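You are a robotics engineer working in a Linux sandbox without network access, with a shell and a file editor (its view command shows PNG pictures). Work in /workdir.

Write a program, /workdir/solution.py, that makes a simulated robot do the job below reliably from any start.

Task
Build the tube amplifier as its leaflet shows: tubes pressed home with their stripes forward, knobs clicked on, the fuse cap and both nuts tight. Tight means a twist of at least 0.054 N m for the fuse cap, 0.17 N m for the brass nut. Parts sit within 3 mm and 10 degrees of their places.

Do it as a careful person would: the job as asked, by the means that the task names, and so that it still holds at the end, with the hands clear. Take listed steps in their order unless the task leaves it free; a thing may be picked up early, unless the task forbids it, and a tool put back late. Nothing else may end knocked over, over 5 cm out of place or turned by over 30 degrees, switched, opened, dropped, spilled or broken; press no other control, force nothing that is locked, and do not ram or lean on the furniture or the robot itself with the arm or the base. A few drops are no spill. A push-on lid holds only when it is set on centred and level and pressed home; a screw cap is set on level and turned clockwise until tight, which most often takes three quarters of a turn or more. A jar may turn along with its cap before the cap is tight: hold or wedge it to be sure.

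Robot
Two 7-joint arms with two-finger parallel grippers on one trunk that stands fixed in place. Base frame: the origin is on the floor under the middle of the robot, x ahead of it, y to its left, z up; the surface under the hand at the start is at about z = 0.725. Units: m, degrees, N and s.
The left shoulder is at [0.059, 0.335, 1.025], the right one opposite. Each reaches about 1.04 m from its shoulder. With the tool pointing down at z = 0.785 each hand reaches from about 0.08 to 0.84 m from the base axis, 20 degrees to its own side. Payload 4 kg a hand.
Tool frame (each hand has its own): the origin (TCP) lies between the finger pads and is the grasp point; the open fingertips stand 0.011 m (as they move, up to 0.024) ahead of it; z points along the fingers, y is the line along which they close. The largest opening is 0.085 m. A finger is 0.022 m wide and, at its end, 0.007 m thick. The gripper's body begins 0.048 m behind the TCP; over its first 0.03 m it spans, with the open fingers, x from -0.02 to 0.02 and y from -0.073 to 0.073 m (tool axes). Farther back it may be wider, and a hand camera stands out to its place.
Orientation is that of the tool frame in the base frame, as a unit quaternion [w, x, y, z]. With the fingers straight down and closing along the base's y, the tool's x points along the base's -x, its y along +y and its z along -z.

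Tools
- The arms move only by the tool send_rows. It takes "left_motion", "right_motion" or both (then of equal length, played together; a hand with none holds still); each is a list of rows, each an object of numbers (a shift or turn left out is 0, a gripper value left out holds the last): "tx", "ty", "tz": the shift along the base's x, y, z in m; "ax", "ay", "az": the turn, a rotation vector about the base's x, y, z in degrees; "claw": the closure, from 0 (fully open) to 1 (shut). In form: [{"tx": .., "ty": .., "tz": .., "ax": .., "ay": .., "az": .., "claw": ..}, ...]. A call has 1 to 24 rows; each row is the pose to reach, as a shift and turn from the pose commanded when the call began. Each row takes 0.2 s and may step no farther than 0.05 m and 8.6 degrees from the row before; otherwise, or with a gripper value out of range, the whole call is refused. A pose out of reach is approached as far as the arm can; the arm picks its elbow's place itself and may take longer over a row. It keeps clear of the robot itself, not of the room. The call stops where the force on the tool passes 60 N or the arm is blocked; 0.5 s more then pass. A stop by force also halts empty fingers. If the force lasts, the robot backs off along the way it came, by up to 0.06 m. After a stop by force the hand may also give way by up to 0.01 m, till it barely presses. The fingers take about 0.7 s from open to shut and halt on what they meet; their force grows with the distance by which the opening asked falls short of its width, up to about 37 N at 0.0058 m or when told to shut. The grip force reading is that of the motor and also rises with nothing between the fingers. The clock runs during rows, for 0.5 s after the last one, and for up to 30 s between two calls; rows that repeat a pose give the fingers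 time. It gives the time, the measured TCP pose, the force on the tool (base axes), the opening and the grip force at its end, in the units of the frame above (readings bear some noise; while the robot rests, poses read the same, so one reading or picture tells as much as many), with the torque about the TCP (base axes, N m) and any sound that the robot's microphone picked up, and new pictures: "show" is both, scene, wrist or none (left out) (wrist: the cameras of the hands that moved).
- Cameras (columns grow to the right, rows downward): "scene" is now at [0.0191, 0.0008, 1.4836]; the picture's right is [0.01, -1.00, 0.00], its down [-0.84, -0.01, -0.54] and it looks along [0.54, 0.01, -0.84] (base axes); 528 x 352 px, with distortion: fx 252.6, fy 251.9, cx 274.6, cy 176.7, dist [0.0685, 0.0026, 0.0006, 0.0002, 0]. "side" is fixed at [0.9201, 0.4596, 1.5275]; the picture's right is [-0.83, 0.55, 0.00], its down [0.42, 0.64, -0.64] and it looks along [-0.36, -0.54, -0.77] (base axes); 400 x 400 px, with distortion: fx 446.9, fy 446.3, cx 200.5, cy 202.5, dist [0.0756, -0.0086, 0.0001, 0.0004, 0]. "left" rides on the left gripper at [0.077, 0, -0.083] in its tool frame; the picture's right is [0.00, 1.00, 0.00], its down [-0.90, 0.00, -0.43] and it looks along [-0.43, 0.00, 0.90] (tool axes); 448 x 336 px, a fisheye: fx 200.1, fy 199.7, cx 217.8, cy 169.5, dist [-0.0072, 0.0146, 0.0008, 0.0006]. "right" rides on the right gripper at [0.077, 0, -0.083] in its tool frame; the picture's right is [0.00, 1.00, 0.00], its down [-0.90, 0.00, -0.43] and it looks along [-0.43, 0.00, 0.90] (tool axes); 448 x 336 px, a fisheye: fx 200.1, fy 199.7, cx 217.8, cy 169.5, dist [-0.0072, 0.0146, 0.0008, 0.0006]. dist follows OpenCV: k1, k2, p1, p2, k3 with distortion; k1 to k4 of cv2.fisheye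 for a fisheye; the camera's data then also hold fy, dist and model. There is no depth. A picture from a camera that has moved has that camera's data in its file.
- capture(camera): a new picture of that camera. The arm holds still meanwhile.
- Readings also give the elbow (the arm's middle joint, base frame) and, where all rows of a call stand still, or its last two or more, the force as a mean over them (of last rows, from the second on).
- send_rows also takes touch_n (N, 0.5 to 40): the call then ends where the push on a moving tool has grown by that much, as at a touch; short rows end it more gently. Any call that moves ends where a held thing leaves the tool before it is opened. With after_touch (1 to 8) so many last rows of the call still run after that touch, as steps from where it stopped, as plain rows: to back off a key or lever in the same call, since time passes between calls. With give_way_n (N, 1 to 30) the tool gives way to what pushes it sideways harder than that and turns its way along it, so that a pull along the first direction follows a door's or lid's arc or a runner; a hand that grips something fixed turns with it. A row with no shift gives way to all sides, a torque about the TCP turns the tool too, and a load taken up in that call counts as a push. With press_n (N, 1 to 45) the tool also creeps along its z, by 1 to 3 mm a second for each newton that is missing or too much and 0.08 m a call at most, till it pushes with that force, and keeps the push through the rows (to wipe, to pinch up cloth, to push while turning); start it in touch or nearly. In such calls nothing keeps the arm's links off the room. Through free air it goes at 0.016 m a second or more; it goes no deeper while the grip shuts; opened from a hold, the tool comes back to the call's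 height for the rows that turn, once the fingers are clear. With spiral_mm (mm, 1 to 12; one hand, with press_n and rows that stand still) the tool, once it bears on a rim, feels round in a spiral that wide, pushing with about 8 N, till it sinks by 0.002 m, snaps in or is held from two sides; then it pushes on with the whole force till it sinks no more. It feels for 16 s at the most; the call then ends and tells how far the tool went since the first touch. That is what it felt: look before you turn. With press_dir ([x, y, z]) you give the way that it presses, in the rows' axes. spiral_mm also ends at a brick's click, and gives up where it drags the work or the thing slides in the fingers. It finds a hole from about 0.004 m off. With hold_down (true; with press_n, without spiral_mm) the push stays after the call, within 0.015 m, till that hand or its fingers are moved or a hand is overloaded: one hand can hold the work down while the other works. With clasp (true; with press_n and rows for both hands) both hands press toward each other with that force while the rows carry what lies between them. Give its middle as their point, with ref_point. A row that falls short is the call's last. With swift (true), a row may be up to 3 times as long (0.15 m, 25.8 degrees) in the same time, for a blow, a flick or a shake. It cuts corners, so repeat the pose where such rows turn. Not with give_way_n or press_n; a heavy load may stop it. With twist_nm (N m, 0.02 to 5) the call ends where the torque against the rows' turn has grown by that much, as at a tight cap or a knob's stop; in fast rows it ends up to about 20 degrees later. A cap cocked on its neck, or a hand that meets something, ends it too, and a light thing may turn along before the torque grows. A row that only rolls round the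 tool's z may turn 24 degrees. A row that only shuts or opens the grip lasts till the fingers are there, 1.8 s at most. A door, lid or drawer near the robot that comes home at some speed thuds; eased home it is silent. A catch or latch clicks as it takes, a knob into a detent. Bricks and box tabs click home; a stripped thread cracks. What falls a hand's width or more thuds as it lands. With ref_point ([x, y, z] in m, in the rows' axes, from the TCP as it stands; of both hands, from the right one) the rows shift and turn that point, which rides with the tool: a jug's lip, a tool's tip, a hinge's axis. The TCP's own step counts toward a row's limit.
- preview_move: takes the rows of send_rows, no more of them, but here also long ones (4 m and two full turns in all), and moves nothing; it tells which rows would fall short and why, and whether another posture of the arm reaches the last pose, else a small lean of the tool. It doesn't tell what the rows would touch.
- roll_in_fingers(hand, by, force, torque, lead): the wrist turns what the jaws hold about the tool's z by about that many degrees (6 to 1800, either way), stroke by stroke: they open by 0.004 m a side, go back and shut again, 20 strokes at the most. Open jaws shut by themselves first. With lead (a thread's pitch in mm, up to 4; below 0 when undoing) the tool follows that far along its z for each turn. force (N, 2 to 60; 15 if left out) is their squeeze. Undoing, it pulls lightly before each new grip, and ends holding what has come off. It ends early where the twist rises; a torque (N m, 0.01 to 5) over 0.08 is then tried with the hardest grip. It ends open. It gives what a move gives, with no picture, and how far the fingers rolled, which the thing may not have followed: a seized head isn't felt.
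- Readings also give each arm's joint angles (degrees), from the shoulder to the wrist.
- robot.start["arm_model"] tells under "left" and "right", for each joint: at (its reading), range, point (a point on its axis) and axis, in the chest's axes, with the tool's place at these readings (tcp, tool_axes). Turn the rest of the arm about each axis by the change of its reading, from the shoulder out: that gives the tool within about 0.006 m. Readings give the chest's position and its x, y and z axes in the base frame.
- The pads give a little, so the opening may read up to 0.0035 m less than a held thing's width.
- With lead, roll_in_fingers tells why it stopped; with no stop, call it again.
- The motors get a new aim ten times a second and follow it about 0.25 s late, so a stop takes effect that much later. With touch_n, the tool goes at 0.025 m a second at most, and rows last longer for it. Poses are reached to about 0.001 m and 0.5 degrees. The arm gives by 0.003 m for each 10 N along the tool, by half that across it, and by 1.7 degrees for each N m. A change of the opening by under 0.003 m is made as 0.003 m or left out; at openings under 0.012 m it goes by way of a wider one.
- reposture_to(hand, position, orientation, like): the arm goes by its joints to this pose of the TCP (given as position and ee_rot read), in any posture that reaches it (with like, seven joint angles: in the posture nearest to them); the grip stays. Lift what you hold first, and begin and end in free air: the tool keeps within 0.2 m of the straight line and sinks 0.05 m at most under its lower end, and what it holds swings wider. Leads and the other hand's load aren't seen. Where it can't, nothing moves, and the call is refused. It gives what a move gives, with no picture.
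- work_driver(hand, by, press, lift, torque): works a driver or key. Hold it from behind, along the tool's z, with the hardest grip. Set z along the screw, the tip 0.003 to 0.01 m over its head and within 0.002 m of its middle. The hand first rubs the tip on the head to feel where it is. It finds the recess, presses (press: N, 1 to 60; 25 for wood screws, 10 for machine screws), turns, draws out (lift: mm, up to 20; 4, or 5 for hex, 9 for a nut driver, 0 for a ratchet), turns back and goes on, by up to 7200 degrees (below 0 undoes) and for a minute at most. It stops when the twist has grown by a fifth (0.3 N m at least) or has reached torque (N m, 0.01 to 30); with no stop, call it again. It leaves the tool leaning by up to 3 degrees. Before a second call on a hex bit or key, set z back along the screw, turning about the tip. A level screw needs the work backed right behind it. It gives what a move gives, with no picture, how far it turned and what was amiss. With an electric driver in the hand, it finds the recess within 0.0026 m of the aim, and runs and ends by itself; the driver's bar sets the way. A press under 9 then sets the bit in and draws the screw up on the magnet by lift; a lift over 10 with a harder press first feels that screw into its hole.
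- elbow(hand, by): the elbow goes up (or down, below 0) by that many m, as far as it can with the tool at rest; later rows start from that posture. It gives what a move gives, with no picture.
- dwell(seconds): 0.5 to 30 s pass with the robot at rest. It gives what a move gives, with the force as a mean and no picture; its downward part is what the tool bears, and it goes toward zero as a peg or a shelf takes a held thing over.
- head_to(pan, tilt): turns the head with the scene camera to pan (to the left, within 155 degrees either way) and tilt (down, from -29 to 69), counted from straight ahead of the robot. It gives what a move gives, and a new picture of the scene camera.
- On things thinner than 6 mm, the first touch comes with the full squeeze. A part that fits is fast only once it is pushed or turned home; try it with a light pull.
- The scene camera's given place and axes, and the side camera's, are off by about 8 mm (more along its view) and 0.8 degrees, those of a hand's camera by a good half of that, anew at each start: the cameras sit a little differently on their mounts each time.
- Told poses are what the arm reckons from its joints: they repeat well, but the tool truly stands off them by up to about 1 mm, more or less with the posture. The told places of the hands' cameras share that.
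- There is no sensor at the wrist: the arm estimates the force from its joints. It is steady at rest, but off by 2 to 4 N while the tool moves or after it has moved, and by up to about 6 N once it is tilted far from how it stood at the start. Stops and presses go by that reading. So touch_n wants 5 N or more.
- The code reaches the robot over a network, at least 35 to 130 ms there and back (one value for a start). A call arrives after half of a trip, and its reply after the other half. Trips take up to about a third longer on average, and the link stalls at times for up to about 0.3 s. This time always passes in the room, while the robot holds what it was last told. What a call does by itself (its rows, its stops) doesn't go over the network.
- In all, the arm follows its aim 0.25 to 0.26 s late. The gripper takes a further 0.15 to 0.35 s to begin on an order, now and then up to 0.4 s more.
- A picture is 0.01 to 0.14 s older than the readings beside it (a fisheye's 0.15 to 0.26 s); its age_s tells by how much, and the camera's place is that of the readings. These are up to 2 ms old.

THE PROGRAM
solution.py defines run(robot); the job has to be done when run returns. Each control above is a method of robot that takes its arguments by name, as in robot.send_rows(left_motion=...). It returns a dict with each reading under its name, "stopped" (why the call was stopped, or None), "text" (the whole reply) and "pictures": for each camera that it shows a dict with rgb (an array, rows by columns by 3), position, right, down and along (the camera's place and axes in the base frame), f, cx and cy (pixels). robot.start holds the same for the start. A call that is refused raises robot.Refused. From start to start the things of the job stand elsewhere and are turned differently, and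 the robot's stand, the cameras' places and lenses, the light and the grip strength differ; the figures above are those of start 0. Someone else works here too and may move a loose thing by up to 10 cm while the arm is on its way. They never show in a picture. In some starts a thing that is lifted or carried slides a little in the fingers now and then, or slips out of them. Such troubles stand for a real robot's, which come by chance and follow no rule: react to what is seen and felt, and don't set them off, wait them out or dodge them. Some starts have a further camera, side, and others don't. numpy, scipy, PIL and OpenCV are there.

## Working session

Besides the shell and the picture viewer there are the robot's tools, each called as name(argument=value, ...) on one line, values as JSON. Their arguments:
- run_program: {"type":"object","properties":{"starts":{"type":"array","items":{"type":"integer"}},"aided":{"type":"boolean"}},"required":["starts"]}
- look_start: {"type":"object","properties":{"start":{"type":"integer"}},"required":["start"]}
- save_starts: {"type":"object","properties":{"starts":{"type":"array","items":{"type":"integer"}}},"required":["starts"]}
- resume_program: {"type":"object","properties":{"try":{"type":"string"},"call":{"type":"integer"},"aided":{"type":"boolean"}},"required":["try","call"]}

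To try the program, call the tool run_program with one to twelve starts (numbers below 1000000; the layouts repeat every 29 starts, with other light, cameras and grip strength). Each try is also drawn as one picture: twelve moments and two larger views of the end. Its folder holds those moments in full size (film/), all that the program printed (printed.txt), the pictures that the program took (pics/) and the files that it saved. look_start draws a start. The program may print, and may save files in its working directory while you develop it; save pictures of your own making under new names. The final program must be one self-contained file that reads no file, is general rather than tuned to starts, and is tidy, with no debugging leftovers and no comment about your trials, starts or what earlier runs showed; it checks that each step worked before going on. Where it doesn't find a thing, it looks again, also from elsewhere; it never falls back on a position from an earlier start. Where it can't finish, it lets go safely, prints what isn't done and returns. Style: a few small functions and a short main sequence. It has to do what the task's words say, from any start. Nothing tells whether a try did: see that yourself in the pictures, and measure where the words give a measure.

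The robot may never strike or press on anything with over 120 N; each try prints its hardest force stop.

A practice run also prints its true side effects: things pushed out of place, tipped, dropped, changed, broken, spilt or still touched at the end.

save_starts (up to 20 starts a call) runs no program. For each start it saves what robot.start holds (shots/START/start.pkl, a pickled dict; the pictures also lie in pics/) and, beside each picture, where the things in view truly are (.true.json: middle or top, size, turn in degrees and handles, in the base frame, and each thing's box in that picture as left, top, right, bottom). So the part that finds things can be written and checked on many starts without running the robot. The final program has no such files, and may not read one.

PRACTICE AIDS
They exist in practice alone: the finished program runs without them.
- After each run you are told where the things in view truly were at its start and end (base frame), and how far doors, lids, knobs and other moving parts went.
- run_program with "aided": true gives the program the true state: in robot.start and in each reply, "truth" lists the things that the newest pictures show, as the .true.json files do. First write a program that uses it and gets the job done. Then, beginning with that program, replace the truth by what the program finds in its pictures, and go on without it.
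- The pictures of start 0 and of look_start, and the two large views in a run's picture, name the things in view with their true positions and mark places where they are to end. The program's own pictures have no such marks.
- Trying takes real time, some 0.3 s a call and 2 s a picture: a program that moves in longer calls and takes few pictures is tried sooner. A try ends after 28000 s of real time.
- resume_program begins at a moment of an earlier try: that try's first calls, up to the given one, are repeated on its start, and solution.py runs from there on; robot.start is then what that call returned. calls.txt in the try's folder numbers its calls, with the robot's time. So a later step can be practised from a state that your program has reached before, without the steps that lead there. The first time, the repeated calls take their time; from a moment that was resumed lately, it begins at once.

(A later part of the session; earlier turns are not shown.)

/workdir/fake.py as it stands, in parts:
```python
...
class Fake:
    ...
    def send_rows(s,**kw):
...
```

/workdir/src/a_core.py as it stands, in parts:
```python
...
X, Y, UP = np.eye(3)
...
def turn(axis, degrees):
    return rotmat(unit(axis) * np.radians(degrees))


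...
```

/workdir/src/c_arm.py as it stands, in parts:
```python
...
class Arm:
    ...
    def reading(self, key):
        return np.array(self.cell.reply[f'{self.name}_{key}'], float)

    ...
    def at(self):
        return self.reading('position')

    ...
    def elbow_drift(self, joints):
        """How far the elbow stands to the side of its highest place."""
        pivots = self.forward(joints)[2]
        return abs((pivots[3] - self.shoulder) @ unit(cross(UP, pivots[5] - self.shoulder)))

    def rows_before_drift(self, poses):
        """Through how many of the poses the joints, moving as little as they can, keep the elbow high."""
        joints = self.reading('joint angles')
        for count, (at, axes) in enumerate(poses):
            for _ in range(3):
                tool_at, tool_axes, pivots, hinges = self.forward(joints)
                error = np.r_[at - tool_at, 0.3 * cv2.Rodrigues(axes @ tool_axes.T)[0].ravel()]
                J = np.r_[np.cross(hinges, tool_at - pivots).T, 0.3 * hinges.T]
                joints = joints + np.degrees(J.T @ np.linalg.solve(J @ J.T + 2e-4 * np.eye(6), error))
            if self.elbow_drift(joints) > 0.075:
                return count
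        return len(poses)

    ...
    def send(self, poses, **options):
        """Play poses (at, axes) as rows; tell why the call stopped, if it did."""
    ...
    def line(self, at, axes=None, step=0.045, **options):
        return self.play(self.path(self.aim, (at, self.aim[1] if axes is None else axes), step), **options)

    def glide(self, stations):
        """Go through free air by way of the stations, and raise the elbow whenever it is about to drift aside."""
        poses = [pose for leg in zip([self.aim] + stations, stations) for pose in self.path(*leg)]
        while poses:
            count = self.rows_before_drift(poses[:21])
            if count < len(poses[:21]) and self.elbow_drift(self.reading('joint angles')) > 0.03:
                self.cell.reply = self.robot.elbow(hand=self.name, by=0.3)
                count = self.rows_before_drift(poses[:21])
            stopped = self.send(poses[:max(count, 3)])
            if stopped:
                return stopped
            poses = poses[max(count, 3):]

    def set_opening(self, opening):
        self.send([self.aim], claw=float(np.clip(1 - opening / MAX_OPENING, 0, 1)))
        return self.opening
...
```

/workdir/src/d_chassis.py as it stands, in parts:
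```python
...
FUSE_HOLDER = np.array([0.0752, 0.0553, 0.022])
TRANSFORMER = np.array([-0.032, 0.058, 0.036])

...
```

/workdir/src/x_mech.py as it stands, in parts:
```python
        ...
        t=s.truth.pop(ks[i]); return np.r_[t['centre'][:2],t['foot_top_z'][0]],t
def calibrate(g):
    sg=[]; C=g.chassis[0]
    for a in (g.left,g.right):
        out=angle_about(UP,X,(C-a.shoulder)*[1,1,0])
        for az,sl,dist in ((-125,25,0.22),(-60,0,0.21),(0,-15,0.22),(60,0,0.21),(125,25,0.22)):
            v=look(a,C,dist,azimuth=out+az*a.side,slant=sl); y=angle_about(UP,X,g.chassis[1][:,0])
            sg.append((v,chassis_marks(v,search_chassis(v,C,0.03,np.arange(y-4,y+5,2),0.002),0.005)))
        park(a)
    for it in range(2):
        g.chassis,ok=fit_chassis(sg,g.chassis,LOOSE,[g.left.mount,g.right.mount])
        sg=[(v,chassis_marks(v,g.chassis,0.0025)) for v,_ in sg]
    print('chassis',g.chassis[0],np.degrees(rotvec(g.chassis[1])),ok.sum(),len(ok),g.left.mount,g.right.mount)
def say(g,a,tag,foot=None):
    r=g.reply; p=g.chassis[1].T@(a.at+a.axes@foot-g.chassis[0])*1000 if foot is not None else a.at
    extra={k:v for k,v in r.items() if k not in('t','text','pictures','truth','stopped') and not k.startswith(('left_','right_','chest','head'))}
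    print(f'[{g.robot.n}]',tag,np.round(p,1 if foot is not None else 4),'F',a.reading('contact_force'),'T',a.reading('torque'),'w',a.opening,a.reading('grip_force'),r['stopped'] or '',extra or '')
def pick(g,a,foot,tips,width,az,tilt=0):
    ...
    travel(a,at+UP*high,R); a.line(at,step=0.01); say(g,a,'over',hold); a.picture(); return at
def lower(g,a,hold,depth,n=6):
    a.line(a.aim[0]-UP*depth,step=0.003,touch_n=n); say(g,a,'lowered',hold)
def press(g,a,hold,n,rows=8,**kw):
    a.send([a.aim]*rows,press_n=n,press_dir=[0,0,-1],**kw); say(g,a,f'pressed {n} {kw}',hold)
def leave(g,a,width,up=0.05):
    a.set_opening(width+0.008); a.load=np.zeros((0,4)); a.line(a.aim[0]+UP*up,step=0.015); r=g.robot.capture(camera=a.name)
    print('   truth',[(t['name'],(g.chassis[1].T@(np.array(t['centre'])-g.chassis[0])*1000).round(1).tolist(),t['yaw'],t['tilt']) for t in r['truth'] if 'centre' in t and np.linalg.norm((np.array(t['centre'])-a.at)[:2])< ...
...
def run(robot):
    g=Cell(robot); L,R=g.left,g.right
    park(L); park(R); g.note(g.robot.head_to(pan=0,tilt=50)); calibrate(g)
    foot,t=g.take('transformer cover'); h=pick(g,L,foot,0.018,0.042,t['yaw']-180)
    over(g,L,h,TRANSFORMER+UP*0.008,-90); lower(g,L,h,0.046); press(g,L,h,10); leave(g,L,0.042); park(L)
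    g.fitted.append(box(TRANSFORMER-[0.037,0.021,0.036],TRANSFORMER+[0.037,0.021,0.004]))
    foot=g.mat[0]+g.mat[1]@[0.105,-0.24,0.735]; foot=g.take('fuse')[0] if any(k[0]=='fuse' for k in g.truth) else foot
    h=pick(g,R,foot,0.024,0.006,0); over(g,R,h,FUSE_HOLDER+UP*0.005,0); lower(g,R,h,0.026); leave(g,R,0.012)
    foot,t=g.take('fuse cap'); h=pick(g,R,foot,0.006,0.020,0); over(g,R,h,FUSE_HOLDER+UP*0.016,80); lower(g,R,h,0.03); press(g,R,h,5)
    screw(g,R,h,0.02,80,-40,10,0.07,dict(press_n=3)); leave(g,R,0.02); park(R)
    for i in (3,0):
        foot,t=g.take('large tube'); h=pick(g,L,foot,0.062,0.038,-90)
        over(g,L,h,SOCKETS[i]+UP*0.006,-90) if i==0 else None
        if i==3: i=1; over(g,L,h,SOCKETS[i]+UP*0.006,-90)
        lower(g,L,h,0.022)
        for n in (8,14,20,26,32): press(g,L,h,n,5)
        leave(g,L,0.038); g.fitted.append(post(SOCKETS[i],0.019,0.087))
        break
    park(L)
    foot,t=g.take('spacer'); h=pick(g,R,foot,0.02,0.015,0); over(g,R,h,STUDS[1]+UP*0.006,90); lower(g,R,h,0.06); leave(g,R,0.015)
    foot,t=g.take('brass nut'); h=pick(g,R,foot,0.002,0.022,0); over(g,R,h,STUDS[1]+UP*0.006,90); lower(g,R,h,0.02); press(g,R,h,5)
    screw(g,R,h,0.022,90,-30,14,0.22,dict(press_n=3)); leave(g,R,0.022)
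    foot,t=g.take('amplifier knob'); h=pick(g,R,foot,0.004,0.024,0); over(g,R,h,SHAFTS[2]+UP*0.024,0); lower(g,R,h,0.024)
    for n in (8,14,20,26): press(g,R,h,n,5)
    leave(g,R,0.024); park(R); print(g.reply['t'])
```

run_program(starts=[0], aided=true)

```text
start 0: the program crashed; ended at 101 s after 64 calls; force stops 0; side effects: none; picture: runs/010_start0/film.png
truly, at the start (base frame, m): amplifier chassis middle [0.614, -0.002, 0.778], turned -90.0 degrees; transformer cover middle [0.55, 0.204, 0.755], turned 84.0 degrees; fuse middle [0.762, -0.243, 0.751], turned -90.0 degrees; guard plate middle [0.754, -0.003, 0.749], turned -90.0 degrees; spacer middle [0.565, -0.244, 0.752], turned 119.0 degrees; spacer middle [0.52, -0.214, 0.752], turned -91.0 degrees; large tube middle [0.766, 0.24, 0.787], turned -90.0 degrees; large tube middle [0.765, 0.176, 0.787], turned -90.0 degrees; small tube middle [0.623, 0.24, 0.752], turned 172.0 degrees; small tube middle [0.62, 0.178, 0.752], turned 177.0 degrees; brass nut middle [0.721, -0.22, 0.741], turned -43.0 degrees; brass nut middle [0.804, -0.261, 0.737], turned 131.0 degrees; amplifier knob middle [0.595, -0.186, 0.743], turned -125.0 degrees; amplifier knob middle [0.508, -0.089, 0.739], turned 14.0 degrees; amplifier knob middle [0.71, -0.264, 0.743], turned -21.0 degrees; fuse cap middle [0.613, -0.254, 0.745], turned 76.0 degrees
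truly, at the end (base frame, m): amplifier chassis middle [0.614, -0.002, 0.778], turned -90.0 degrees; transformer cover middle [0.665, 0.028, 0.791], turned 90.0 degrees; fuse middle [0.762, -0.243, 0.751], turned -90.0 degrees; guard plate middle [0.754, -0.003, 0.749], turned -90.0 degrees; spacer middle [0.565, -0.244, 0.752], turned 119.0 degrees; spacer middle [0.52, -0.214, 0.752], turned -91.0 degrees; large tube middle [0.766, 0.24, 0.787], turned -90.0 degrees; large tube middle [0.765, 0.176, 0.787], turned -90.0 degrees; small tube middle [0.623, 0.239, 0.752], turned -128.0 degrees; small tube middle [0.62, 0.176, 0.752], turned -121.0 degrees; brass nut middle [0.721, -0.22, 0.741], turned -43.0 degrees; brass nut middle [0.804, -0.261, 0.737], turned 131.0 degrees; amplifier knob middle [0.595, -0.186, 0.743], turned -125.0 degrees; amplifier knob middle [0.508, -0.089, 0.739], turned 14.0 degrees; amplifier knob middle [0.71, -0.264, 0.743], turned -21.0 degrees; fuse cap middle [0.613, -0.254, 0.745], turned 76.0 degrees
 right 56.5 [-0.1, 38.5, -19.6, 108.3, -70.8, 17.8, 113.1] None
  elbow right 60.2 [39.2, 35.1, 15.3, 101.2, -34.0, 20.6, 23.2] None
  elbow right 63.5 [49.2, 38.7, 19.3, 92.0, -2.5, 30.3, -34.2] None
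  elbow right 66.4 [50.1, 44.3, 11.5, 79.4, 18.7, 47.5, -76.6] None
chassis [ 0.6075 -0.0026  0.7714] [  0.0625  -0.1563 -90.3661] 515 565 [-0.0066  0.0152  0.0021 -0.0006  0.0018 -0.0063] [-0.0042 -0.0001 -0.006   0.0016 -0.002  -0.0001]
[53] gripped [0.55   0.2043 0.7758] F [-1.1  0.5  2.6] T [-0.12 -0.2   0.13] w 0.0421 36.0  {"left joints allow a turn about the tool's z of": [140.0, -310.0]}
[54] lifted [0.5495 0.204  0.8153] F [ 0.6  0.7 -1.7] T [-0.19  0.02  0.14] w 0.0421 36.9  {"left joints allow a turn about the tool's z of": [140.0, -300.0]}
[57] over [-31.8  58.1  43.8] F [-0.4  0.6 -0.7] T [-0.14 -0.16  0.07] w 0.0421 36.7  {"left joints allow a turn about the tool's z of": [120.0, -250.0]}
[59] lowered [-31.7  58.1  39.7] F [-0.2  0.  -0.4] T [-0.01 -0.08  0.06] w 0.0421 37.2 stopped in row 5 (left hand): the force on the tool changed by as much as was asked; the commanded pose now lies on the row's line, as far along as the tool got {"left joints allow a turn about the tool's z of": [130.0, -250.0], 'stopped in row 5 (left hand)': "the force on the tool changed by as much as was asked; the commanded pose now lies on the row's line, as far along as the tool got"}
[60] pressed 10 {} [-31.1  58.6  39.6] F [-1.7  2.   9.2] T [-0.38  0.06  0.07] w 0.0421 36.5  {"left joints allow a turn about the tool's z of": [130.0, -250.0]}
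   truth [('transformer cover', [-30.9, 57.3, 19.5], 90.0, 0)]
Traceback (most recent call last):
  File "solution.py", line 583, in run
    over(g,L,h,TRANSFORMER+UP*0.008,-90); lower(g,L,h,0.046); press(g,L,h,10); leave(g,L,0.042); park(L)
                                                                                                 ~~~~^^^
  File "solution.py", line 507, in park
    travel(arm, np.array([0.36, 0.33 * arm.side, 0.99]), down(-60 * arm.side))
    ~~~~~~^^^^^^^^^^^^^^^^^^^^^^^^^^^^^^^^^^^^^^^^^^^^^^^^^^^^^^^^^^^^^^^^^^^^
  File "solution.py", line 474, in travel
    raise Trouble(f'the {arm.name} hand did not get to {at.round(3)}')
<run_path>.Trouble: the left hand did not get to [0.36 0.33 0.99]
```

```bash
cd /workdir && head -14 runs/010_start0/printed.txt | cut -c1-200; tail -8 runs/010_start0/calls.txt; ls runs/010_start0/pics | tail -4
```

```text
  elbow right 5.8 [-5.0, 21.1, -26.1, 82.7, 9.3, 78.3, 158.6] None
  elbow left 14.2 [16.3, 38.4, -19.6, 79.0, 12.8, 65.1, 88.1] None
  elbow left 19.4 [7.3, 47.9, -18.0, 74.6, -13.7, 51.2, 79.4] None
  elbow left 21.9 [4.4, 40.5, -16.5, 95.8, -34.8, 28.7, 85.3] None
  elbow left 25.0 [1.1, 38.5, -18.6, 108.0, -71.4, 18.0, 113.3] None
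  elbow left 27.9 [36.9, 35.0, 15.4, 102.9, -49.1, 21.2, 46.6] None
  elbow left 31.7 [45.9, 37.4, 17.1, 94.8, -8.8, 26.3, -19.7] None
  elbow left 34.7 [48.1, 42.1, 10.7, 83.3, 16.4, 42.0, -67.0] None
  elbow right 47.7 [24.5, 53.4, -18.7, 54.1, 15.2, 74.7, 109.9] None
  elbow right 51.5 [10.9, 46.8, -9.7, 75.3, -22.0, 52.4, 85.4] None
  elbow right 54.2 [3.4, 38.8, -15.4, 102.7, -52.7, 23.4, 98.9] None
  elbow right 56.5 [-0.1, 38.5, -19.6, 108.3, -70.8, 17.8, 113.1] None
  elbow right 60.2 [39.2, 35.1, 15.3, 101.2, -34.0, 20.6, 23.2] None
  elbow right 63.5 [49.2, 38.7, 19.3, 92.0, -2.5, 30.3, -34.2] None
57 90.9 s send_rows
58 91.0 s capture
59 92.6 s send_rows
60 94.8 s send_rows
61 96.4 s send_rows
62 97.8 s send_rows
63 97.9 s capture
64 100.8 s send_rows
071_left.json
071_left.png
078_left.json
078_left.png
```

View /workdir/runs/010_start0/film.png

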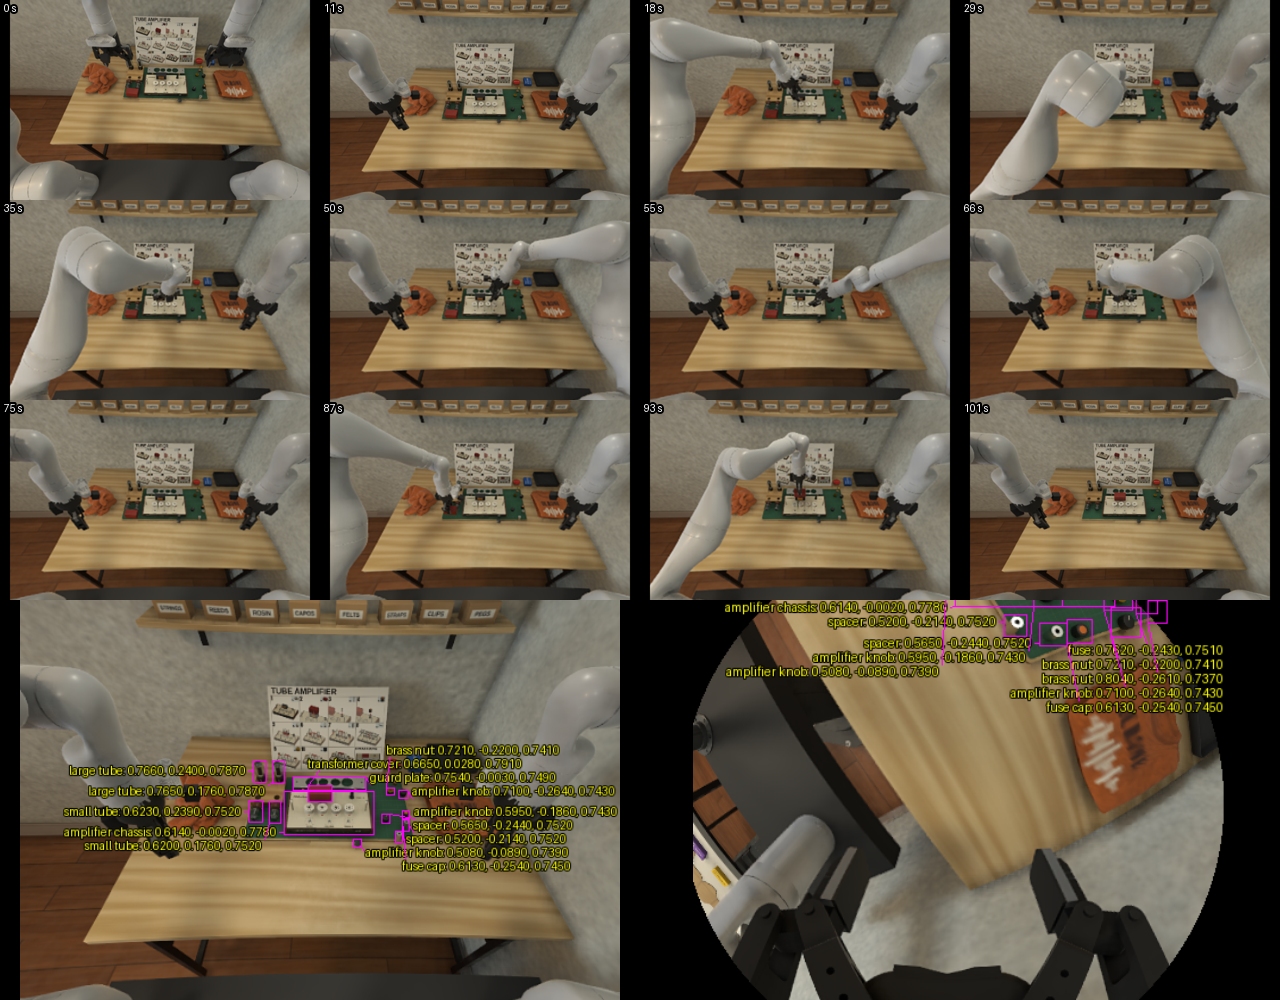

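```bash
cd /workdir && python - <<'E'
s=open('src/c_arm.py').read()
s=s.replace("self.elbow_drift(joints) > 0.075:","self.elbow_drift(joints) > 0.11 or pivots[3, 1] < self.cell.wall + 0.11:")
s=s.replace("self.elbow_drift(self.reading('joint angles')) > 0.03:","self.elbow_drift(self.reading('joint angles')) > 0.07:")
s=s.replace("""            poses = poses[max(count, 3):]
""","""            poses = poses[max(count, 3):]
        if np.linalg.norm(self.at - self.aim[0]) > 0.002:
            return self.send([self.aim] * 2)
""")
open('src/c_arm.py','w').write(s)
s=open('src/e_space.py').read()
s=s.replace("did not get to {at.round(3)}')","did not get to {at.round(3)}: {arm.at} {arm.cell.reply[\"text\"][:900]}')")
open('src/e_space.py','w').write(s)
s=open('src/d_chassis.py').read()
s=s.replace("[-0.032, 0.058, 0.036]","[-0.031, 0.0573, 0.038]")
open('src/d_chassis.py','w').write(s)
s=open('src/x_mech.py').read()
s=s.replace("('left_','right_','chest','head'))}","('left','right','chest','head','stopped'))}").replace("r['stopped'] or ''","(r['stopped'] or '')[:150]")
s=s.replace("0.018,0.042,t['yaw']-180)","0.026,0.042,t['yaw']-180)")
open('src/x_mech.py','w').write(s)
E
cat src/[a-w]_*.py src/x_mech.py > solution.py
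```

```text
(no output)
```

run_program(starts=[0], aided=true)

```text
start 0: the program crashed; ended at 95 s after 56 calls; force stops 0; side effects: none; picture: runs/011_start0/film.png
truly, at the start (base frame, m): amplifier chassis middle [0.614, -0.002, 0.778], turned -90.0 degrees; transformer cover middle [0.55, 0.204, 0.755], turned 84.0 degrees; fuse middle [0.762, -0.243, 0.751], turned -90.0 degrees; guard plate middle [0.754, -0.003, 0.749], turned -90.0 degrees; spacer middle [0.565, -0.244, 0.752], turned 119.0 degrees; spacer middle [0.52, -0.214, 0.752], turned -91.0 degrees; large tube middle [0.766, 0.24, 0.787], turned -90.0 degrees; large tube middle [0.765, 0.176, 0.787], turned -90.0 degrees; small tube middle [0.623, 0.24, 0.752], turned 172.0 degrees; small tube middle [0.62, 0.178, 0.752], turned 177.0 degrees; brass nut middle [0.721, -0.22, 0.741], turned -43.0 degrees; brass nut middle [0.804, -0.261, 0.737], turned 131.0 degrees; amplifier knob middle [0.595, -0.186, 0.743], turned -125.0 degrees; amplifier knob middle [0.508, -0.089, 0.739], turned 14.0 degrees; amplifier knob middle [0.71, -0.264, 0.743], turned -21.0 degrees; fuse cap middle [0.613, -0.254, 0.745], turned 76.0 degrees
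truly, at the end (base frame, m): amplifier chassis middle [0.614, -0.002, 0.778], turned -90.0 degrees; transformer cover middle [0.664, 0.028, 0.791], turned 90.0 degrees; fuse middle [0.762, -0.243, 0.751], turned -90.0 degrees; guard plate middle [0.754, -0.003, 0.749], turned -90.0 degrees; spacer middle [0.565, -0.244, 0.752], turned 119.0 degrees; spacer middle [0.52, -0.214, 0.752], turned -91.0 degrees; large tube middle [0.766, 0.24, 0.787], turned -90.0 degrees; large tube middle [0.765, 0.176, 0.787], turned -90.0 degrees; small tube middle [0.623, 0.239, 0.752], turned -128.0 degrees; small tube middle [0.62, 0.176, 0.752], turned -121.0 degrees; brass nut middle [0.721, -0.22, 0.741], turned -43.0 degrees; brass nut middle [0.804, -0.261, 0.737], turned 131.0 degrees; amplifier knob middle [0.595, -0.186, 0.743], turned -125.0 degrees; amplifier knob middle [0.508, -0.089, 0.739], turned 14.0 degrees; amplifier knob middle [0.71, -0.264, 0.743], turned -21.0 degrees; fuse cap middle [0.613, -0.254, 0.745], turned 76.0 degrees
32 -0.0008  0.0022]
[44] gripped [0.5498 0.2039 0.7834] F [ 0.9 -0.3 -0.1] T [-0.08  0.07  0.08] w 0.0421 36.4  
[45] lifted [0.55   0.204  0.8237] F [-1.1  0.4 -0.3] T [-0.12 -0.29  0.14] w 0.0421 36.5  
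[48] over [-31.3  57.7  45.2] F [-0.3  1.   0.5] T [-0.05 -0.14  0.26] w 0.0421 36.3  
[50] lowered [-31.3  57.2  35.4] F [ 1.2  0.9 -0.1] T [-0.12  0.09  0.15] w 0.0421 36.4 stopped in row 7 (left hand): the force on the tool changed by as much as was asked; the commanded pose now lies on the row's line, as far along as th 
[51] pressed 10 {} [-31.1  57.4  35.3] F [-0.7  2.2  9. ] T [-0.07  0.39  0.13] w 0.0421 36.2  
   truth [('transformer cover', [-31.4, 55.4, 21.8], 90.0, 0)]
Traceback (most recent call last):
  File "solution.py", line 585, in run
    over(g,L,h,TRANSFORMER+UP*0.008,-90); lower(g,L,h,0.046); press(g,L,h,10); leave(g,L,0.042); park(L)
                                                                                                 ~~~~^^^
  File "solution.py", line 509, in park
    travel(arm, np.array([0.36, 0.33 * arm.side, 0.99]), down(-60 * arm.side))
    ~~~~~~^^^^^^^^^^^^^^^^^^^^^^^^^^^^^^^^^^^^^^^^^^^^^^^^^^^^^^^^^^^^^^^^^^^^
  File "solution.py", line 476, in travel
    raise Trouble(f'the {arm.name} hand did not get to {at.round(3)}: {arm.at} {arm.cell.reply["text"][:900]}')
<run_path>.Trouble: the left hand did not get to [0.36 0.33 0.99]: [0.3597 0.3299 0.982 ] t: 94.8
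left_position: [0.3597, 0.3299, 0.982]
left_ee_rot: [0.0, 0.865, -0.502, 0.002]
left_contact_force: [1.1, -0.1, -0.5]
left_mean force: [0.36, 0.01, -0.45]
left_torque: [-0.02, 0.14, 0.09]
left_width: 0.0503
left_grip_force: 0.1
left_joint angles: [3.0, 3.3, 3.6, 115.9, -0.4, 60.7, 60.9]
left_elbow: [0.085, 0.334, 1.4451]
right_position: [0.3597, -0.3303, 0.9896]
right_ee_rot: [-0.001, 0.866, 0.499, 0.001]
right_contact_force: [0.1, -0.6, 1.3]
right_mean force: [0.02, -0.57, 1.24]
right_torque: [0.11, 0.11, -0.04]
right_width: 0.085
right_grip_force: 0.0
right_joint angles: [18.9, 2.4, 20.3, 115.4, -1.1, 62.3, 61.8]
right_elbow: [0.0807, -0.3289, 1.4451]
left joints allow a turn about the tool's z of: [110.0, -230.0]
chest position: [-0.0001, -0.0, 1.0246]
chest axes: [[1.0, 0.0, 0.0], [0.0, 1.0, 0.0], [0.0, 0.0, 1.0]]
head pan, tilt: [0.0, 50.0]
```

```bash
cd /workdir && grep chassis runs/01[01]_start0/printed.txt | cut -c1-220; cat > solution.py <<'E'
import numpy as np
np.set_printoptions(precision=4,suppress=True,linewidth=170)
def run(robot):
    print(sorted(robot.start.keys()))
    def go(tag,rows,**kw):
        r=robot.send_rows(left_motion=rows,**kw)
        print(tag,r['t'],r['left_position'],r['left_contact_force'],r.get('left_mean force'),r['left_torque'],r['left_width'],r['stopped'],[(t['centre'],t['yaw'],t['tilt']) for t in r.get('truth') or [] if 'cover' in t['name']])
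        return r
    go('still',[{}]*2)
    for i in range(8): go('step',[{'tz':-0.002}]*3)
    r=go('look',[{}],show='wrist')
    go('up',[{'tz':0.01}]*3)
    go('touch',[{'tz':-0.003*i} for i in range(1,6)],touch_n=6)
    go('still',[{}]*2)
    r=go('press',[{}]*8,press_n=10,press_dir=[0,0,-1]); print(r['text'][-400:])
    go('still',[{}]*2)
    r=go('spiral',[{}]*8,press_n=10,spiral_mm=3); print(r['text'][-600:])
    go('still',[{}]*2,show='wrist')
    go('open',[{'claw':0.4}],show='wrist')
    go('up',[{'tz':0.01}]*3)
E
```

```text
runs/010_start0/printed.txt:chassis [ 0.6075 -0.0026  0.7714] [  0.0625  -0.1563 -90.3661] 515 565 [-0.0066  0.0152  0.0021 -0.0006  0.0018 -0.0063] [-0.0042 -0.0001 -0.006   0.0016 -0.002  -0.0001]
runs/011_start0/printed.txt:chassis [ 0.608  -0.0023  0.7691] [  0.1361   0.0024 -91.1769] 500 564 [-0.0106  0.0098  0.0149 -0.0001  0.0012 -0.0041] [ 0.0014 -0.0074  0.0112  0.0032 -0.0008  0.0022]
```

resume_program(try="011_start0", call=48, aided=true)

```text
start 0: the program ran to its end; ended at 109 s after 19 calls; force stops 0; side effects: none; picture: runs/012_start0/film.png
truly, at the start (base frame, m): amplifier chassis middle [0.614, -0.002, 0.778], turned -90.0 degrees; transformer cover middle [0.55, 0.204, 0.755], turned 84.0 degrees; fuse middle [0.762, -0.243, 0.751], turned -90.0 degrees; guard plate middle [0.754, -0.003, 0.749], turned -90.0 degrees; spacer middle [0.565, -0.244, 0.752], turned 119.0 degrees; spacer middle [0.52, -0.214, 0.752], turned -91.0 degrees; large tube middle [0.766, 0.24, 0.787], turned -90.0 degrees; large tube middle [0.765, 0.176, 0.787], turned -90.0 degrees; small tube middle [0.623, 0.24, 0.752], turned 172.0 degrees; small tube middle [0.62, 0.178, 0.752], turned 177.0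 degrees; brass nut middle [0.721, -0.22, 0.741], turned -43.0 degrees; brass nut middle [0.804, -0.261, 0.737], turned 131.0 degrees; amplifier knob middle [0.595, -0.186, 0.743], turned -125.0 degrees; amplifier knob middle [0.508, -0.089, 0.739], turned 14.0 degrees; amplifier knob middle [0.71, -0.264, 0.743], turned -21.0 degrees; fuse cap middle [0.613, -0.254, 0.745], turned 76.0 degrees
truly, at the end (base frame, m): amplifier chassis middle [0.614, -0.002, 0.778], turned -90.0 degrees; transformer cover middle [0.664, 0.027, 0.791], turned 90.0 degrees; fuse middle [0.762, -0.243, 0.751], turned -90.0 degrees; guard plate middle [0.754, -0.003, 0.749], turned -90.0 degrees; spacer middle [0.565, -0.244, 0.752], turned 119.0 degrees; spacer middle [0.52, -0.214, 0.752], turned -91.0 degrees; large tube middle [0.766, 0.24, 0.787], turned -90.0 degrees; large tube middle [0.765, 0.176, 0.787], turned -90.0 degrees; small tube middle [0.623, 0.239, 0.752], turned -128.0 degrees; small tube middle [0.62, 0.176, 0.752], turned -121.0 degrees; brass nut middle [0.721, -0.22, 0.741], turned -43.0 degrees; brass nut middle [0.804, -0.261, 0.737], turned 131.0 degrees; amplifier knob middle [0.595, -0.186, 0.743], turned -125.0 degrees; amplifier knob middle [0.508, -0.089, 0.738], turned 14.0 degrees; amplifier knob middle [0.71, -0.264, 0.743], turned -21.0 degrees; fuse cap middle [0.613, -0.254, 0.745], turned 76.0 degrees
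7, 0.0278, 0.8571] [0.7, 1.5, -0.9] [0.48, 1.3, -1.08] [-0.22, 0.06, -0.09] 0.0421 None [([0.666, 0.028, 0.829], 90.0, 0)]
touch 96.3 [0.6657, 0.0278, 0.8528] [0.7, 1.9, 1.0] None [-0.41, 0.07, 0.04] 0.0421 stopped in row 4 (left hand): the force on the tool changed by as much as was asked; the commanded pose now lies on the row's line, as far along as the tool got [([0.666, 0.028, 0.825], 90.0, 0)]
still 97.3 [0.6657, 0.0278, 0.8528] [0.5, 1.9, 1.0] [0.51, 1.83, 0.92] [-0.41, 0.07, 0.03] 0.0421 None [([0.666, 0.028, 0.825], 90.0, 0)]
press 99.5 [0.666, 0.0277, 0.8527] [-1.3, 3.0, 9.7] [-1.26, 2.88, 8.01] [-0.31, 0.34, 0.01] 0.0421 None [([0.667, 0.027, 0.825], 90.0, 0)]
ce: [0.39, -2.01, 1.5]
right_torque: [0.25, 0.14, -0.03]
right_width: 0.085
right_grip_force: 0.1
right_joint angles: [18.9, 2.4, 20.3, 115.4, -1.1, 62.3, 61.8]
right_elbow: [0.0813, -0.329, 1.445]
left joints allow a turn about the tool's z of: [120.0, -250.0]
chest position: [-0.0003, -0.0, 1.0246]
chest axes: [[1.0, 0.0, 0.0002], [0.0, 1.0, 0.0], [-0.0002, 0.0, 1.0]]
head pan, tilt: [0.0, 50.0]
still 100.4 [0.6661, 0.0277, 0.8527] [-1.4, 2.9, 9.6] [-1.46, 2.96, 9.64] [-0.31, 0.31, 0.02] 0.0421 None [([0.667, 0.027, 0.825], 90.0, 0)]
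spiral 106.0 [0.6613, 0.0282, 0.8206] [-0.2, 0.7, 0.5] [-1.11, 1.02, 4.9] [-0.09, -0.01, 0.11] 0.0421 stopped in row 8 (left hand): it sank and bears again, or is held from two sides; the commanded pose is now the measured one [([0.664, 0.028, 0.793], 90.0, 3)]
ght_mean force: [0.14, -2.11, 1.59]
right_torque: [0.26, 0.16, -0.02]
right_width: 0.085
right_grip_force: 0.0
right_joint angles: [18.9, 2.4, 20.2, 115.4, -1.1, 62.3, 61.8]
right_elbow: [0.0813, -0.329, 1.445]
left joints allow a turn about the tool's z of: [130.0, -260.0]
the left tool went since the first touch: [-0.0047, 0.0008, -0.0323]
chest position: [-0.0001, -0.0, 1.0246]
chest axes: [[1.0, 0.0, 0.0], [0.0, 1.0, 0.0], [0.0, 0.0, 1.0]]
head pan, tilt: [0.0, 50.0]
stopped in row 8 (left hand): it sank and bears again, or is held from two sides; the commanded pose is now the measured one
still 107.0 [0.6613, 0.0279, 0.8206] [0.3, 1.2, 0.8] [-0.02, 1.08, 0.78] [-0.07, 0.01, 0.1] 0.0421 None [([0.664, 0.027, 0.793], 90.0, 3)]
open 108.2 [0.6613, 0.028, 0.8206] [0.3, 0.1, 0.6] [0.48, 0.36, 0.79] [0.07, -0.15, 0.14] 0.0511 None [([0.664, 0.027, 0.791], 90.0, 0)]
up 109.4 [0.6615, 0.0282, 0.8308] [-1.0, 0.4, 0.9] [-0.76, 0.23, 0.76] [-0.18, -0.3, -0.03] 0.0511 None [([0.664, 0.027, 0.791], 90.0, 0)]
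```

```bash
cd /workdir && python - <<'E'
s=open('src/c_arm.py').read()
s=s.replace("""        if np.linalg.norm(self.at - self.aim[0]) > 0.002:
            return self.send([self.aim] * 2)
""","""        if np.linalg.norm(self.at - self.aim[0]) > 0.002:
            self.aim = self.at, self.aim[1]
            return self.line(*stations[-1])
""")
open('src/c_arm.py','w').write(s)
s=open('src/d_chassis.py').read()
s=s.replace("[-0.031, 0.0573, 0.038]","[-0.031, 0.056, 0.034]")
open('src/d_chassis.py','w').write(s)
s=open('src/x_mech.py').read()
s=s.replace("calibrate(g)\n","g.chassis=(np.array([0.608,-0.0023,0.770]),turn(UP,-90))\n")
s=s.replace('''touch_n=n); say(g,a,'lowered',hold)''','''touch_n=n); say(g,a,'lowered',hold)
    if a.at[2]>goal+slack and g.reply['stopped']:
        a.send([a.aim]*4,press_n=10,spiral_mm=3); say(g,a,'spiral',hold)''').replace("def lower(g,a,hold,depth,n=6):\n","def lower(g,a,hold,depth,slack,n=6):\n    goal=a.aim[0][2]-depth\n")
s=s.replace("lower(g,L,h,0.046)","lower(g,L,h,0.046,0.01)").replace("lower(g,R,h,0.026)","lower(g,R,h,0.026,0.015)").replace("lower(g,R,h,0.03)","lower(g,R,h,0.03,0.014)").replace("lower(g,L,h,0.022)","lower(g,L,h,0.022,0.014)").replace("lower(g,R,h,0.06)","lower(g,R,h,0.06,0.01)").replace("lower(g,R,h,0.02)","lower(g,R,h,0.02,0.02)").replace("lower(g,R,h,0.024)","lower(g,R,h,0.024,0.012)")
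s=s.replace("a.line(a.aim[0]+UP*up,step=0.015); r=","a.line(a.aim[0]+UP*up,step=0.015); print('   sync',(a.at-a.aim[0])*1000); a.aim=a.at,a.aim[1]; r=")
s=s.replace("(r['stopped'] or '')[:150]","(r['stopped'] or '').replace('stopped in ','')[:70]")
open('src/x_mech.py','w').write(s)
E
cat src/[a-w]_*.py src/x_mech.py > solution.py
```

```text
(no output)
```

run_program(starts=[0], aided=true)

```text
start 0: the program ran to its end; ended at 310 s after 163 calls; force stops 0; side effects: none; picture: runs/013_start0/film.png
truly, at the start (base frame, m): amplifier chassis middle [0.614, -0.002, 0.778], turned -90.0 degrees; transformer cover middle [0.55, 0.204, 0.755], turned 84.0 degrees; fuse middle [0.762, -0.243, 0.751], turned -90.0 degrees; guard plate middle [0.754, -0.003, 0.749], turned -90.0 degrees; spacer middle [0.565, -0.244, 0.752], turned 119.0 degrees; spacer middle [0.52, -0.214, 0.752], turned -91.0 degrees; large tube middle [0.766, 0.24, 0.787], turned -90.0 degrees; large tube middle [0.765, 0.176, 0.787], turned -90.0 degrees; small tube middle [0.623, 0.24, 0.752], turned 172.0 degrees; small tube middle [0.62, 0.178, 0.752], turned 177.0 degrees; brass nut middle [0.721, -0.22, 0.741], turned -43.0 degrees; brass nut middle [0.804, -0.261, 0.737], turned 131.0 degrees; amplifier knob middle [0.595, -0.186, 0.743], turned -125.0 degrees; amplifier knob middle [0.508, -0.089, 0.739], turned 14.0 degrees; amplifier knob middle [0.71, -0.264, 0.743], turned -21.0 degrees; fuse cap middle [0.613, -0.254, 0.745], turned 76.0 degrees
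truly, at the end (base frame, m): amplifier chassis middle [0.614, -0.002, 0.778], turned -90.0 degrees; transformer cover middle [0.666, 0.029, 0.791], turned 90.0 degrees; fuse middle [0.664, -0.077, 0.787], turned -90.0 degrees; guard plate middle [0.754, -0.003, 0.749], turned -90.0 degrees; spacer middle [0.609, -0.119, 0.788], turned -150.0 degrees; spacer middle [0.521, -0.214, 0.752], turned -91.0 degrees; large tube middle [0.61, 0.02, 0.821], turned -90.0 degrees; large tube middle [0.765, 0.176, 0.787], turned -90.0 degrees; small tube middle [0.623, 0.239, 0.752], turned -128.0 degrees; small tube middle [0.62, 0.176, 0.752], turned -121.0 degrees; brass nut middle [0.609, -0.119, 0.818], turned 42.0 degrees; brass nut middle [0.804, -0.261, 0.737], turned 129.0 degrees; amplifier knob middle [0.562, -0.061, 0.782], turned -125.0 degrees; amplifier knob middle [0.508, -0.089, 0.738], turned 14.0 degrees; amplifier knob middle [0.71, -0.263, 0.743], turned -21.0 degrees; fuse cap middle [0.664, -0.077, 0.799], turned 29.0 degrees
02] w 0.0222 36.7  
[97] turned -30 [116.7   0.4  45.2] F [-0.9 -5.   3. ] T [ 0.36  0.11 -0.09] w 0.0218 37.1  
[101] turned -30 [116.9   0.3  44.6] F [-0.3 -3.8  1.3] T [ 0.22  0.07 -0.1 ] w 0.0238 37.0  
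[105] turned -30 [116.9   0.2  43.8] F [-1.8 -1.9  2.6] T [ 0.04 -0.1  -0.08] w 0.0238 36.8  
[109] turned -30 [116.7   0.2  42.1] F [-0.8 -3.5  2.3] T [0.18 0.01 0.  ] w 0.0218 37.2  
[113] turned -30 [116.6   0.2  41.6] F [-2.  -3.6  2. ] T [ 0.3  -0.04 -0.04] w 0.0238 36.8  
[117] turned -30 [116.8   0.3  40.7] F [-0.6 -3.6  3. ] T [ 0.27 -0.01 -0.06] w 0.0238 36.6  
[121] turned -30 [116.6  -0.1  39.4] F [ 0.4 -2.2  2.7] T [-0.1   0.19 -0.02] w 0.0222 37.1  
[125] turned -30 [116.6   0.1  38.3] F [-2.6 -3.2  4.1] T [ 0.2  -0.22  0.01] w 0.0238 37.1  
[129] turned -30 [116.6   0.4  37.4] F [-1.2 -1.7  3.3] T [ 0.02  0.06 -0.08] w 0.0238 36.7  
[133] turned -30 [116.6   0.2  36.3] F [-2.1 -3.2  2.9] T [ 0.19 -0.2  -0.06] w 0.0218 37.2  
[137] turned -30 [116.4   0.   34.9] F [-1.5 -4.   3.6] T [ 0.29 -0.04  0.03] w 0.0238 36.7  
[141] turned -28 [116.4   0.2  33. ] F [-0.9 -2.4  0.8] T [ 0.21 -0.07 -0.13] w 0.0238 36.3 row 13 (right hand): the torque grew by the amount asked; the commande 
   sync [0.  0.5 0.9]
   truth [('spacer', [116.7, 1.0, 18.0], -150.0, 0), ('brass nut', [116.7, -0.0, 48.0], 45.0, 0)]
[148] gripped [ 0.5969 -0.1882  0.7662] F [ 0.1 -5.6  8. ] T [ 0.97  0.02 -0.16] w 0.0242 36.7  
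[149] lifted [ 0.595  -0.1864  0.8024] F [ 0.7 -2.1  0.1] T [ 0.33  0.03 -0.03] w 0.0242 36.9  
[152] over [ 62.1 -46.5  23.7] F [-0.3 -1.  -0.7] T [ 0.21  0.04 -0.05] w 0.0242 37.4  
[154] lowered [ 61.9 -46.1  12.1] F [0.2 0.4 3. ] T [0.   0.02 0.09] w 0.0242 36.9 row 6 (right hand): the force on the tool changed by as much as was as 
[155] spiral [ 59.  -47.2   4.5] F [ 0.3 -1.8  1.8] T [ 0.33  0.05 -0.01] w 0.0242 37.0 row 4 (right hand): it sank and bears again, or is held from two sides {'the right tool went since the first touch': [-0.0014, 0.0028, -0.0075]}
[156] pressed 8 {} [ 58.9 -47.    4.3] F [-1.5 -2.6  7.7] T [ 0.28  0.07 -0.01] w 0.0242 36.5  
[157] pressed 14 {} [ 58.9 -46.9   4. ] F [-3.5 -3.8 14.1] T [ 0.23  0.13 -0.02] w 0.0242 37.0  
[158] pressed 20 {} [ 58.9 -46.9   3.2] F [-5.7 -4.1 19.7] T [0.12 0.29 0.  ] w 0.0242 36.4  {'heard': 'snap'}
[159] pressed 26 {} [ 58.9 -46.8   3.2] F [-7.9 -5.5 26. ] T [ 0.06  0.33 -0.01] w 0.0242 37.4  
   sync [ -0.6   0.1 -16.3]
   truth [('amplifier knob', [58.7, -46.0, 12.0], -125.0, 0)]
310.0
```

```bash
cd /workdir && cat $(ls -d runs/*_start0 | tail -1)/printed.txt | cut -c1-230
```

```text
  elbow right 6.0 [-4.6, 21.0, -25.5, 82.7, 9.0, 78.3, 158.8] None
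[8] gripped [0.5497 0.2037 0.7835] F [ 0.5  0.3 -0.2] T [-0.15 -0.04  0.19] w 0.0421 36.7  
[9] lifted [0.5499 0.204  0.8235] F [ 0.1  1.3 -1.1] T [-0.33 -0.09  0.12] w 0.0421 36.8  
[12] over [-31.8  55.6  41.6] F [0.2 0.2 0.2] T [-0.1  -0.1   0.17] w 0.0421 36.5  
[14] lowered [-31.   56.3  34.5] F [0.2 1.3 1.3] T [-0.21 -0.19  0.03] w 0.0421 36.1 row 6 (left hand): the force on the tool changed by as much as was ask 
[15] spiral [-31.1  56.2   0.8] F [1.1 0.1 1.4] T [-0.08  0.17  0.12] w 0.0421 36.6 row 4 (left hand): it sank and bears again, or is held from two sides; {'the left tool went since the first touch': [-0.0003, 0.0002, -0.0338]}
[16] pressed 10 {} [-31.   56.4   0.8] F [-1.2  1.2  8.7] T [-0.05  0.28  0.1 ] w 0.0421 36.4  
   sync [ 0.4  0.1 -6.3]
   truth [('transformer cover', [-30.3, 57.0, 21.0], 90.0, 0)]
[24] gripped [ 0.7615 -0.2428  0.7835] F [-0.4 -0.9  1. ] T [ 0.16 -0.01 -0.04] w 0.0062 35.7  
[25] lifted [ 0.7614 -0.2426  0.8238] F [ 0.4 -1.   1.1] T [ 0.21  0.1  -0.02] w 0.0062 35.5  
[28] over [74.5 54.9 26.2] F [ 0.  -0.6  1.1] T [ 0.08  0.04 -0.05] w 0.0062 35.2  
[30] lowered [74.7 55.   1. ] F [ 0.  -1.8  3. ] T [ 0.33  0.06 -0.02] w 0.0062 35.4  
   sync [0.3    0.3    0.2012]
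   truth [('fuse', [74.7, 55.0, 17.0], -90.0, 0)]
[37] gripped [ 0.6122 -0.2536  0.7647] F [-1.1 -0.1  1.5] T [ 0.05 -0.12  0.02] w 0.0195 37.0  
[38] lifted [ 0.6127 -0.2543  0.8051] F [-0.7  0.  -0.6] T [-0.01  0.   -0.13] w 0.0195 36.8  
[41] over [75.2 54.8 36.8] F [ 0.4 -0.8  1.1] T [ 0.18  0.11 -0.04] w 0.0195 36.9  
[43] lowered [74.9 55.1 19.7] F [ 0.3 -0.1  0. ] T [0.15 0.08 0.03] w 0.0195 37.2 row 8 (right hand): the force on the tool changed by as much as was as 
[44] pressed 5 {} [74.9 55.1 19.7] F [-1.5 -0.9  4.3] T [0.13 0.14 0.03] w 0.0195 36.4  
[45] turned -40 [74.9 54.9 19.2] F [1.  3.5 2.2] T [ 0.18  0.28 -0.08] w 0.0195 37.1  
[49] turned 72 [74.8 54.9 18.5] F [0.3 0.4 1.5] T [0.03 0.18 0.02] w 0.0195 36.9 row 2 (right hand): the torque grew by the amount asked; the commanded 
   sync [0.5 0.5 0.4]
   truth [('fuse', [75.7, 55.0, 17.0], -90.0, 0), ('fuse cap', [74.7, 55.0, 29.0], 29.0, 0)]
[57] gripped [0.7649 0.24   0.8226] F [0.4 2.  0.8] T [-0.32  0.01 -0.03] w 0.0378 36.8  
[58] lifted [0.7649 0.2392 0.8617] F [ 0.6  1.2 -0.2] T [-0.17  0.04  0.25] w 0.0378 36.7  
[61] over [-21.6  -0.1  19.4] F [0.9 0.4 1. ] T [-0.09  0.03  0.27] w 0.0378 36.8  
[63] lowered [-22.1   0.2   2.1] F [0.4 1.4 0.7] T [-0.27 -0.1   0.2 ] w 0.0378 37.3 row 8 (left hand): the force on the tool changed by as much as was ask 
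[64] pressed 8 {} [-22.2   0.1   2. ] F [-1.3  2.7  7.9] T [-0.23  0.09  0.18] w 0.0378 36.7  
[65] pressed 14 {} [-22.    0.4   2. ] F [-3.2  3.7 13. ] T [-0.23  0.05  0.17] w 0.0378 36.9  
[66] pressed 20 {} [-22.    0.4   2. ] F [-3.8  4.7 19.9] T [-0.18  0.21  0.15] w 0.0378 37.1  
[67] pressed 26 {} [-22.1   0.7   1.9] F [-5.4  6.1 25.4] T [-0.19  0.31  0.15] w 0.0378 36.9  
[68] pressed 32 {} [-21.8   1.3   1.8] F [-7.3  7.2 31. ] T [-0.14  0.32  0.14] w 0.0378 36.9  
   sync [ -1.4  -0.9 -22.2]
   truth [('large tube', [-22.3, 1.0, 51.0], -90.0, 0)]
[76] gripped [ 0.5647 -0.2448  0.7788] F [-0.9 -0.5  1.1] T [ 0.16 -0.08 -0.03] w 0.016 36.8  
[77] lifted [ 0.5651 -0.2441  0.8199] F [ 0.  -1.3  0.5] T [ 0.18  0.01 -0.02] w 0.016 37.4  
[80] over [117.8  -0.   56.6] F [-0.1  0.3  0.8] T [ 0.   -0.03 -0.03] w 0.016 36.8  
[82] lowered [116.9  -0.2   1.1] F [0.5 0.3 1.7] T [ 0.16  0.01 -0.11] w 0.016 36.7 row 20 (right hand): the force on the tool changed by as much as was a 
   sync [-0.3 -1.1 -0.2]
   truth [('spacer', [117.7, -0.0, 18.0], -150.0, 0)]
[89] gripped [ 0.7216 -0.2196  0.7614] F [-1.1 -1.2  1.2] T [ 0.12 -0.07  0.02] w 0.0222 36.6  
[90] lifted [ 0.7213 -0.2193  0.8017] F [ 1.  -0.3 -0.7] T [ 0.11  0.12 -0.17] w 0.0222 36.9  
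[93] over [116.8   0.7  56.6] F [ 0.  -0.1  0.6] T [-0.02 -0.05 -0.05] w 0.0222 36.1  
[95] lowered [116.    1.   50.4] F [-0.1 -1.4  0.4] T [ 0.29 -0.02 -0.16] w 0.0222 36.8 row 6 (right hand): the force on the tool changed by as much as was as 
[96] pressed 5 {} [116.4   0.5  47.6] F [-1.1 -0.3  1.4] T [ 0.2  -0.09  0.02] w 0.0222 36.7  
[97] turned -30 [116.7   0.4  45.2] F [-0.9 -5.   3. ] T [ 0.36  0.11 -0.09] w 0.0218 37.1  
[101] turned -30 [116.9   0.3  44.6] F [-0.3 -3.8  1.3] T [ 0.22  0.07 -0.1 ] w 0.0238 37.0  
[105] turned -30 [116.9   0.2  43.8] F [-1.8 -1.9  2.6] T [ 0.04 -0.1  -0.08] w 0.0238 36.8  
[109] turned -30 [116.7   0.2  42.1] F [-0.8 -3.5  2.3] T [0.18 0.01 0.  ] w 0.0218 37.2  
[113] turned -30 [116.6   0.2  41.6] F [-2.  -3.6  2. ] T [ 0.3  -0.04 -0.04] w 0.0238 36.8  
[117] turned -30 [116.8   0.3  40.7] F [-0.6 -3.6  3. ] T [ 0.27 -0.01 -0.06] w 0.0238 36.6  
[121] turned -30 [116.6  -0.1  39.4] F [ 0.4 -2.2  2.7] T [-0.1   0.19 -0.02] w 0.0222 37.1  
[125] turned -30 [116.6   0.1  38.3] F [-2.6 -3.2  4.1] T [ 0.2  -0.22  0.01] w 0.0238 37.1  
[129] turned -30 [116.6   0.4  37.4] F [-1.2 -1.7  3.3] T [ 0.02  0.06 -0.08] w 0.0238 36.7  
[133] turned -30 [116.6   0.2  36.3] F [-2.1 -3.2  2.9] T [ 0.19 -0.2  -0.06] w 0.0218 37.2  
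[137] turned -30 [116.4   0.   34.9] F [-1.5 -4.   3.6] T [ 0.29 -0.04  0.03] w 0.0238 36.7  
[141] turned -28 [116.4   0.2  33. ] F [-0.9 -2.4  0.8] T [ 0.21 -0.07 -0.13] w 0.0238 36.3 row 13 (right hand): the torque grew by the amount asked; the commande 
   sync [0.  0.5 0.9]
   truth [('spacer', [116.7, 1.0, 18.0], -150.0, 0), ('brass nut', [116.7, -0.0, 48.0], 45.0, 0)]
[148] gripped [ 0.5969 -0.1882  0.7662] F [ 0.1 -5.6  8. ] T [ 0.97  0.02 -0.16] w 0.0242 36.7  
[149] lifted [ 0.595  -0.1864  0.8024] F [ 0.7 -2.1  0.1] T [ 0.33  0.03 -0.03] w 0.0242 36.9  
[152] over [ 62.1 -46.5  23.7] F [-0.3 -1.  -0.7] T [ 0.21  0.04 -0.05] w 0.0242 37.4  
[154] lowered [ 61.9 -46.1  12.1] F [0.2 0.4 3. ] T [0.   0.02 0.09] w 0.0242 36.9 row 6 (right hand): the force on the tool changed by as much as was as 
[155] spiral [ 59.  -47.2   4.5] F [ 0.3 -1.8  1.8] T [ 0.33  0.05 -0.01] w 0.0242 37.0 row 4 (right hand): it sank and bears again, or is held from two sides {'the right tool went since the first touch': [-0.0014, 0.0028, -0.0075
[156] pressed 8 {} [ 58.9 -47.    4.3] F [-1.5 -2.6  7.7] T [ 0.28  0.07 -0.01] w 0.0242 36.5  
[157] pressed 14 {} [ 58.9 -46.9   4. ] F [-3.5 -3.8 14.1] T [ 0.23  0.13 -0.02] w 0.0242 37.0  
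[158] pressed 20 {} [ 58.9 -46.9   3.2] F [-5.7 -4.1 19.7] T [0.12 0.29 0.  ] w 0.0242 36.4  {'heard': 'snap'}
[159] pressed 26 {} [ 58.9 -46.8   3.2] F [-7.9 -5.5 26. ] T [ 0.06  0.33 -0.01] w 0.0242 37.4  
   sync [ -0.6   0.1 -16.3]
   truth [('amplifier knob', [58.7, -46.0, 12.0], -125.0, 0)]
310.0
```

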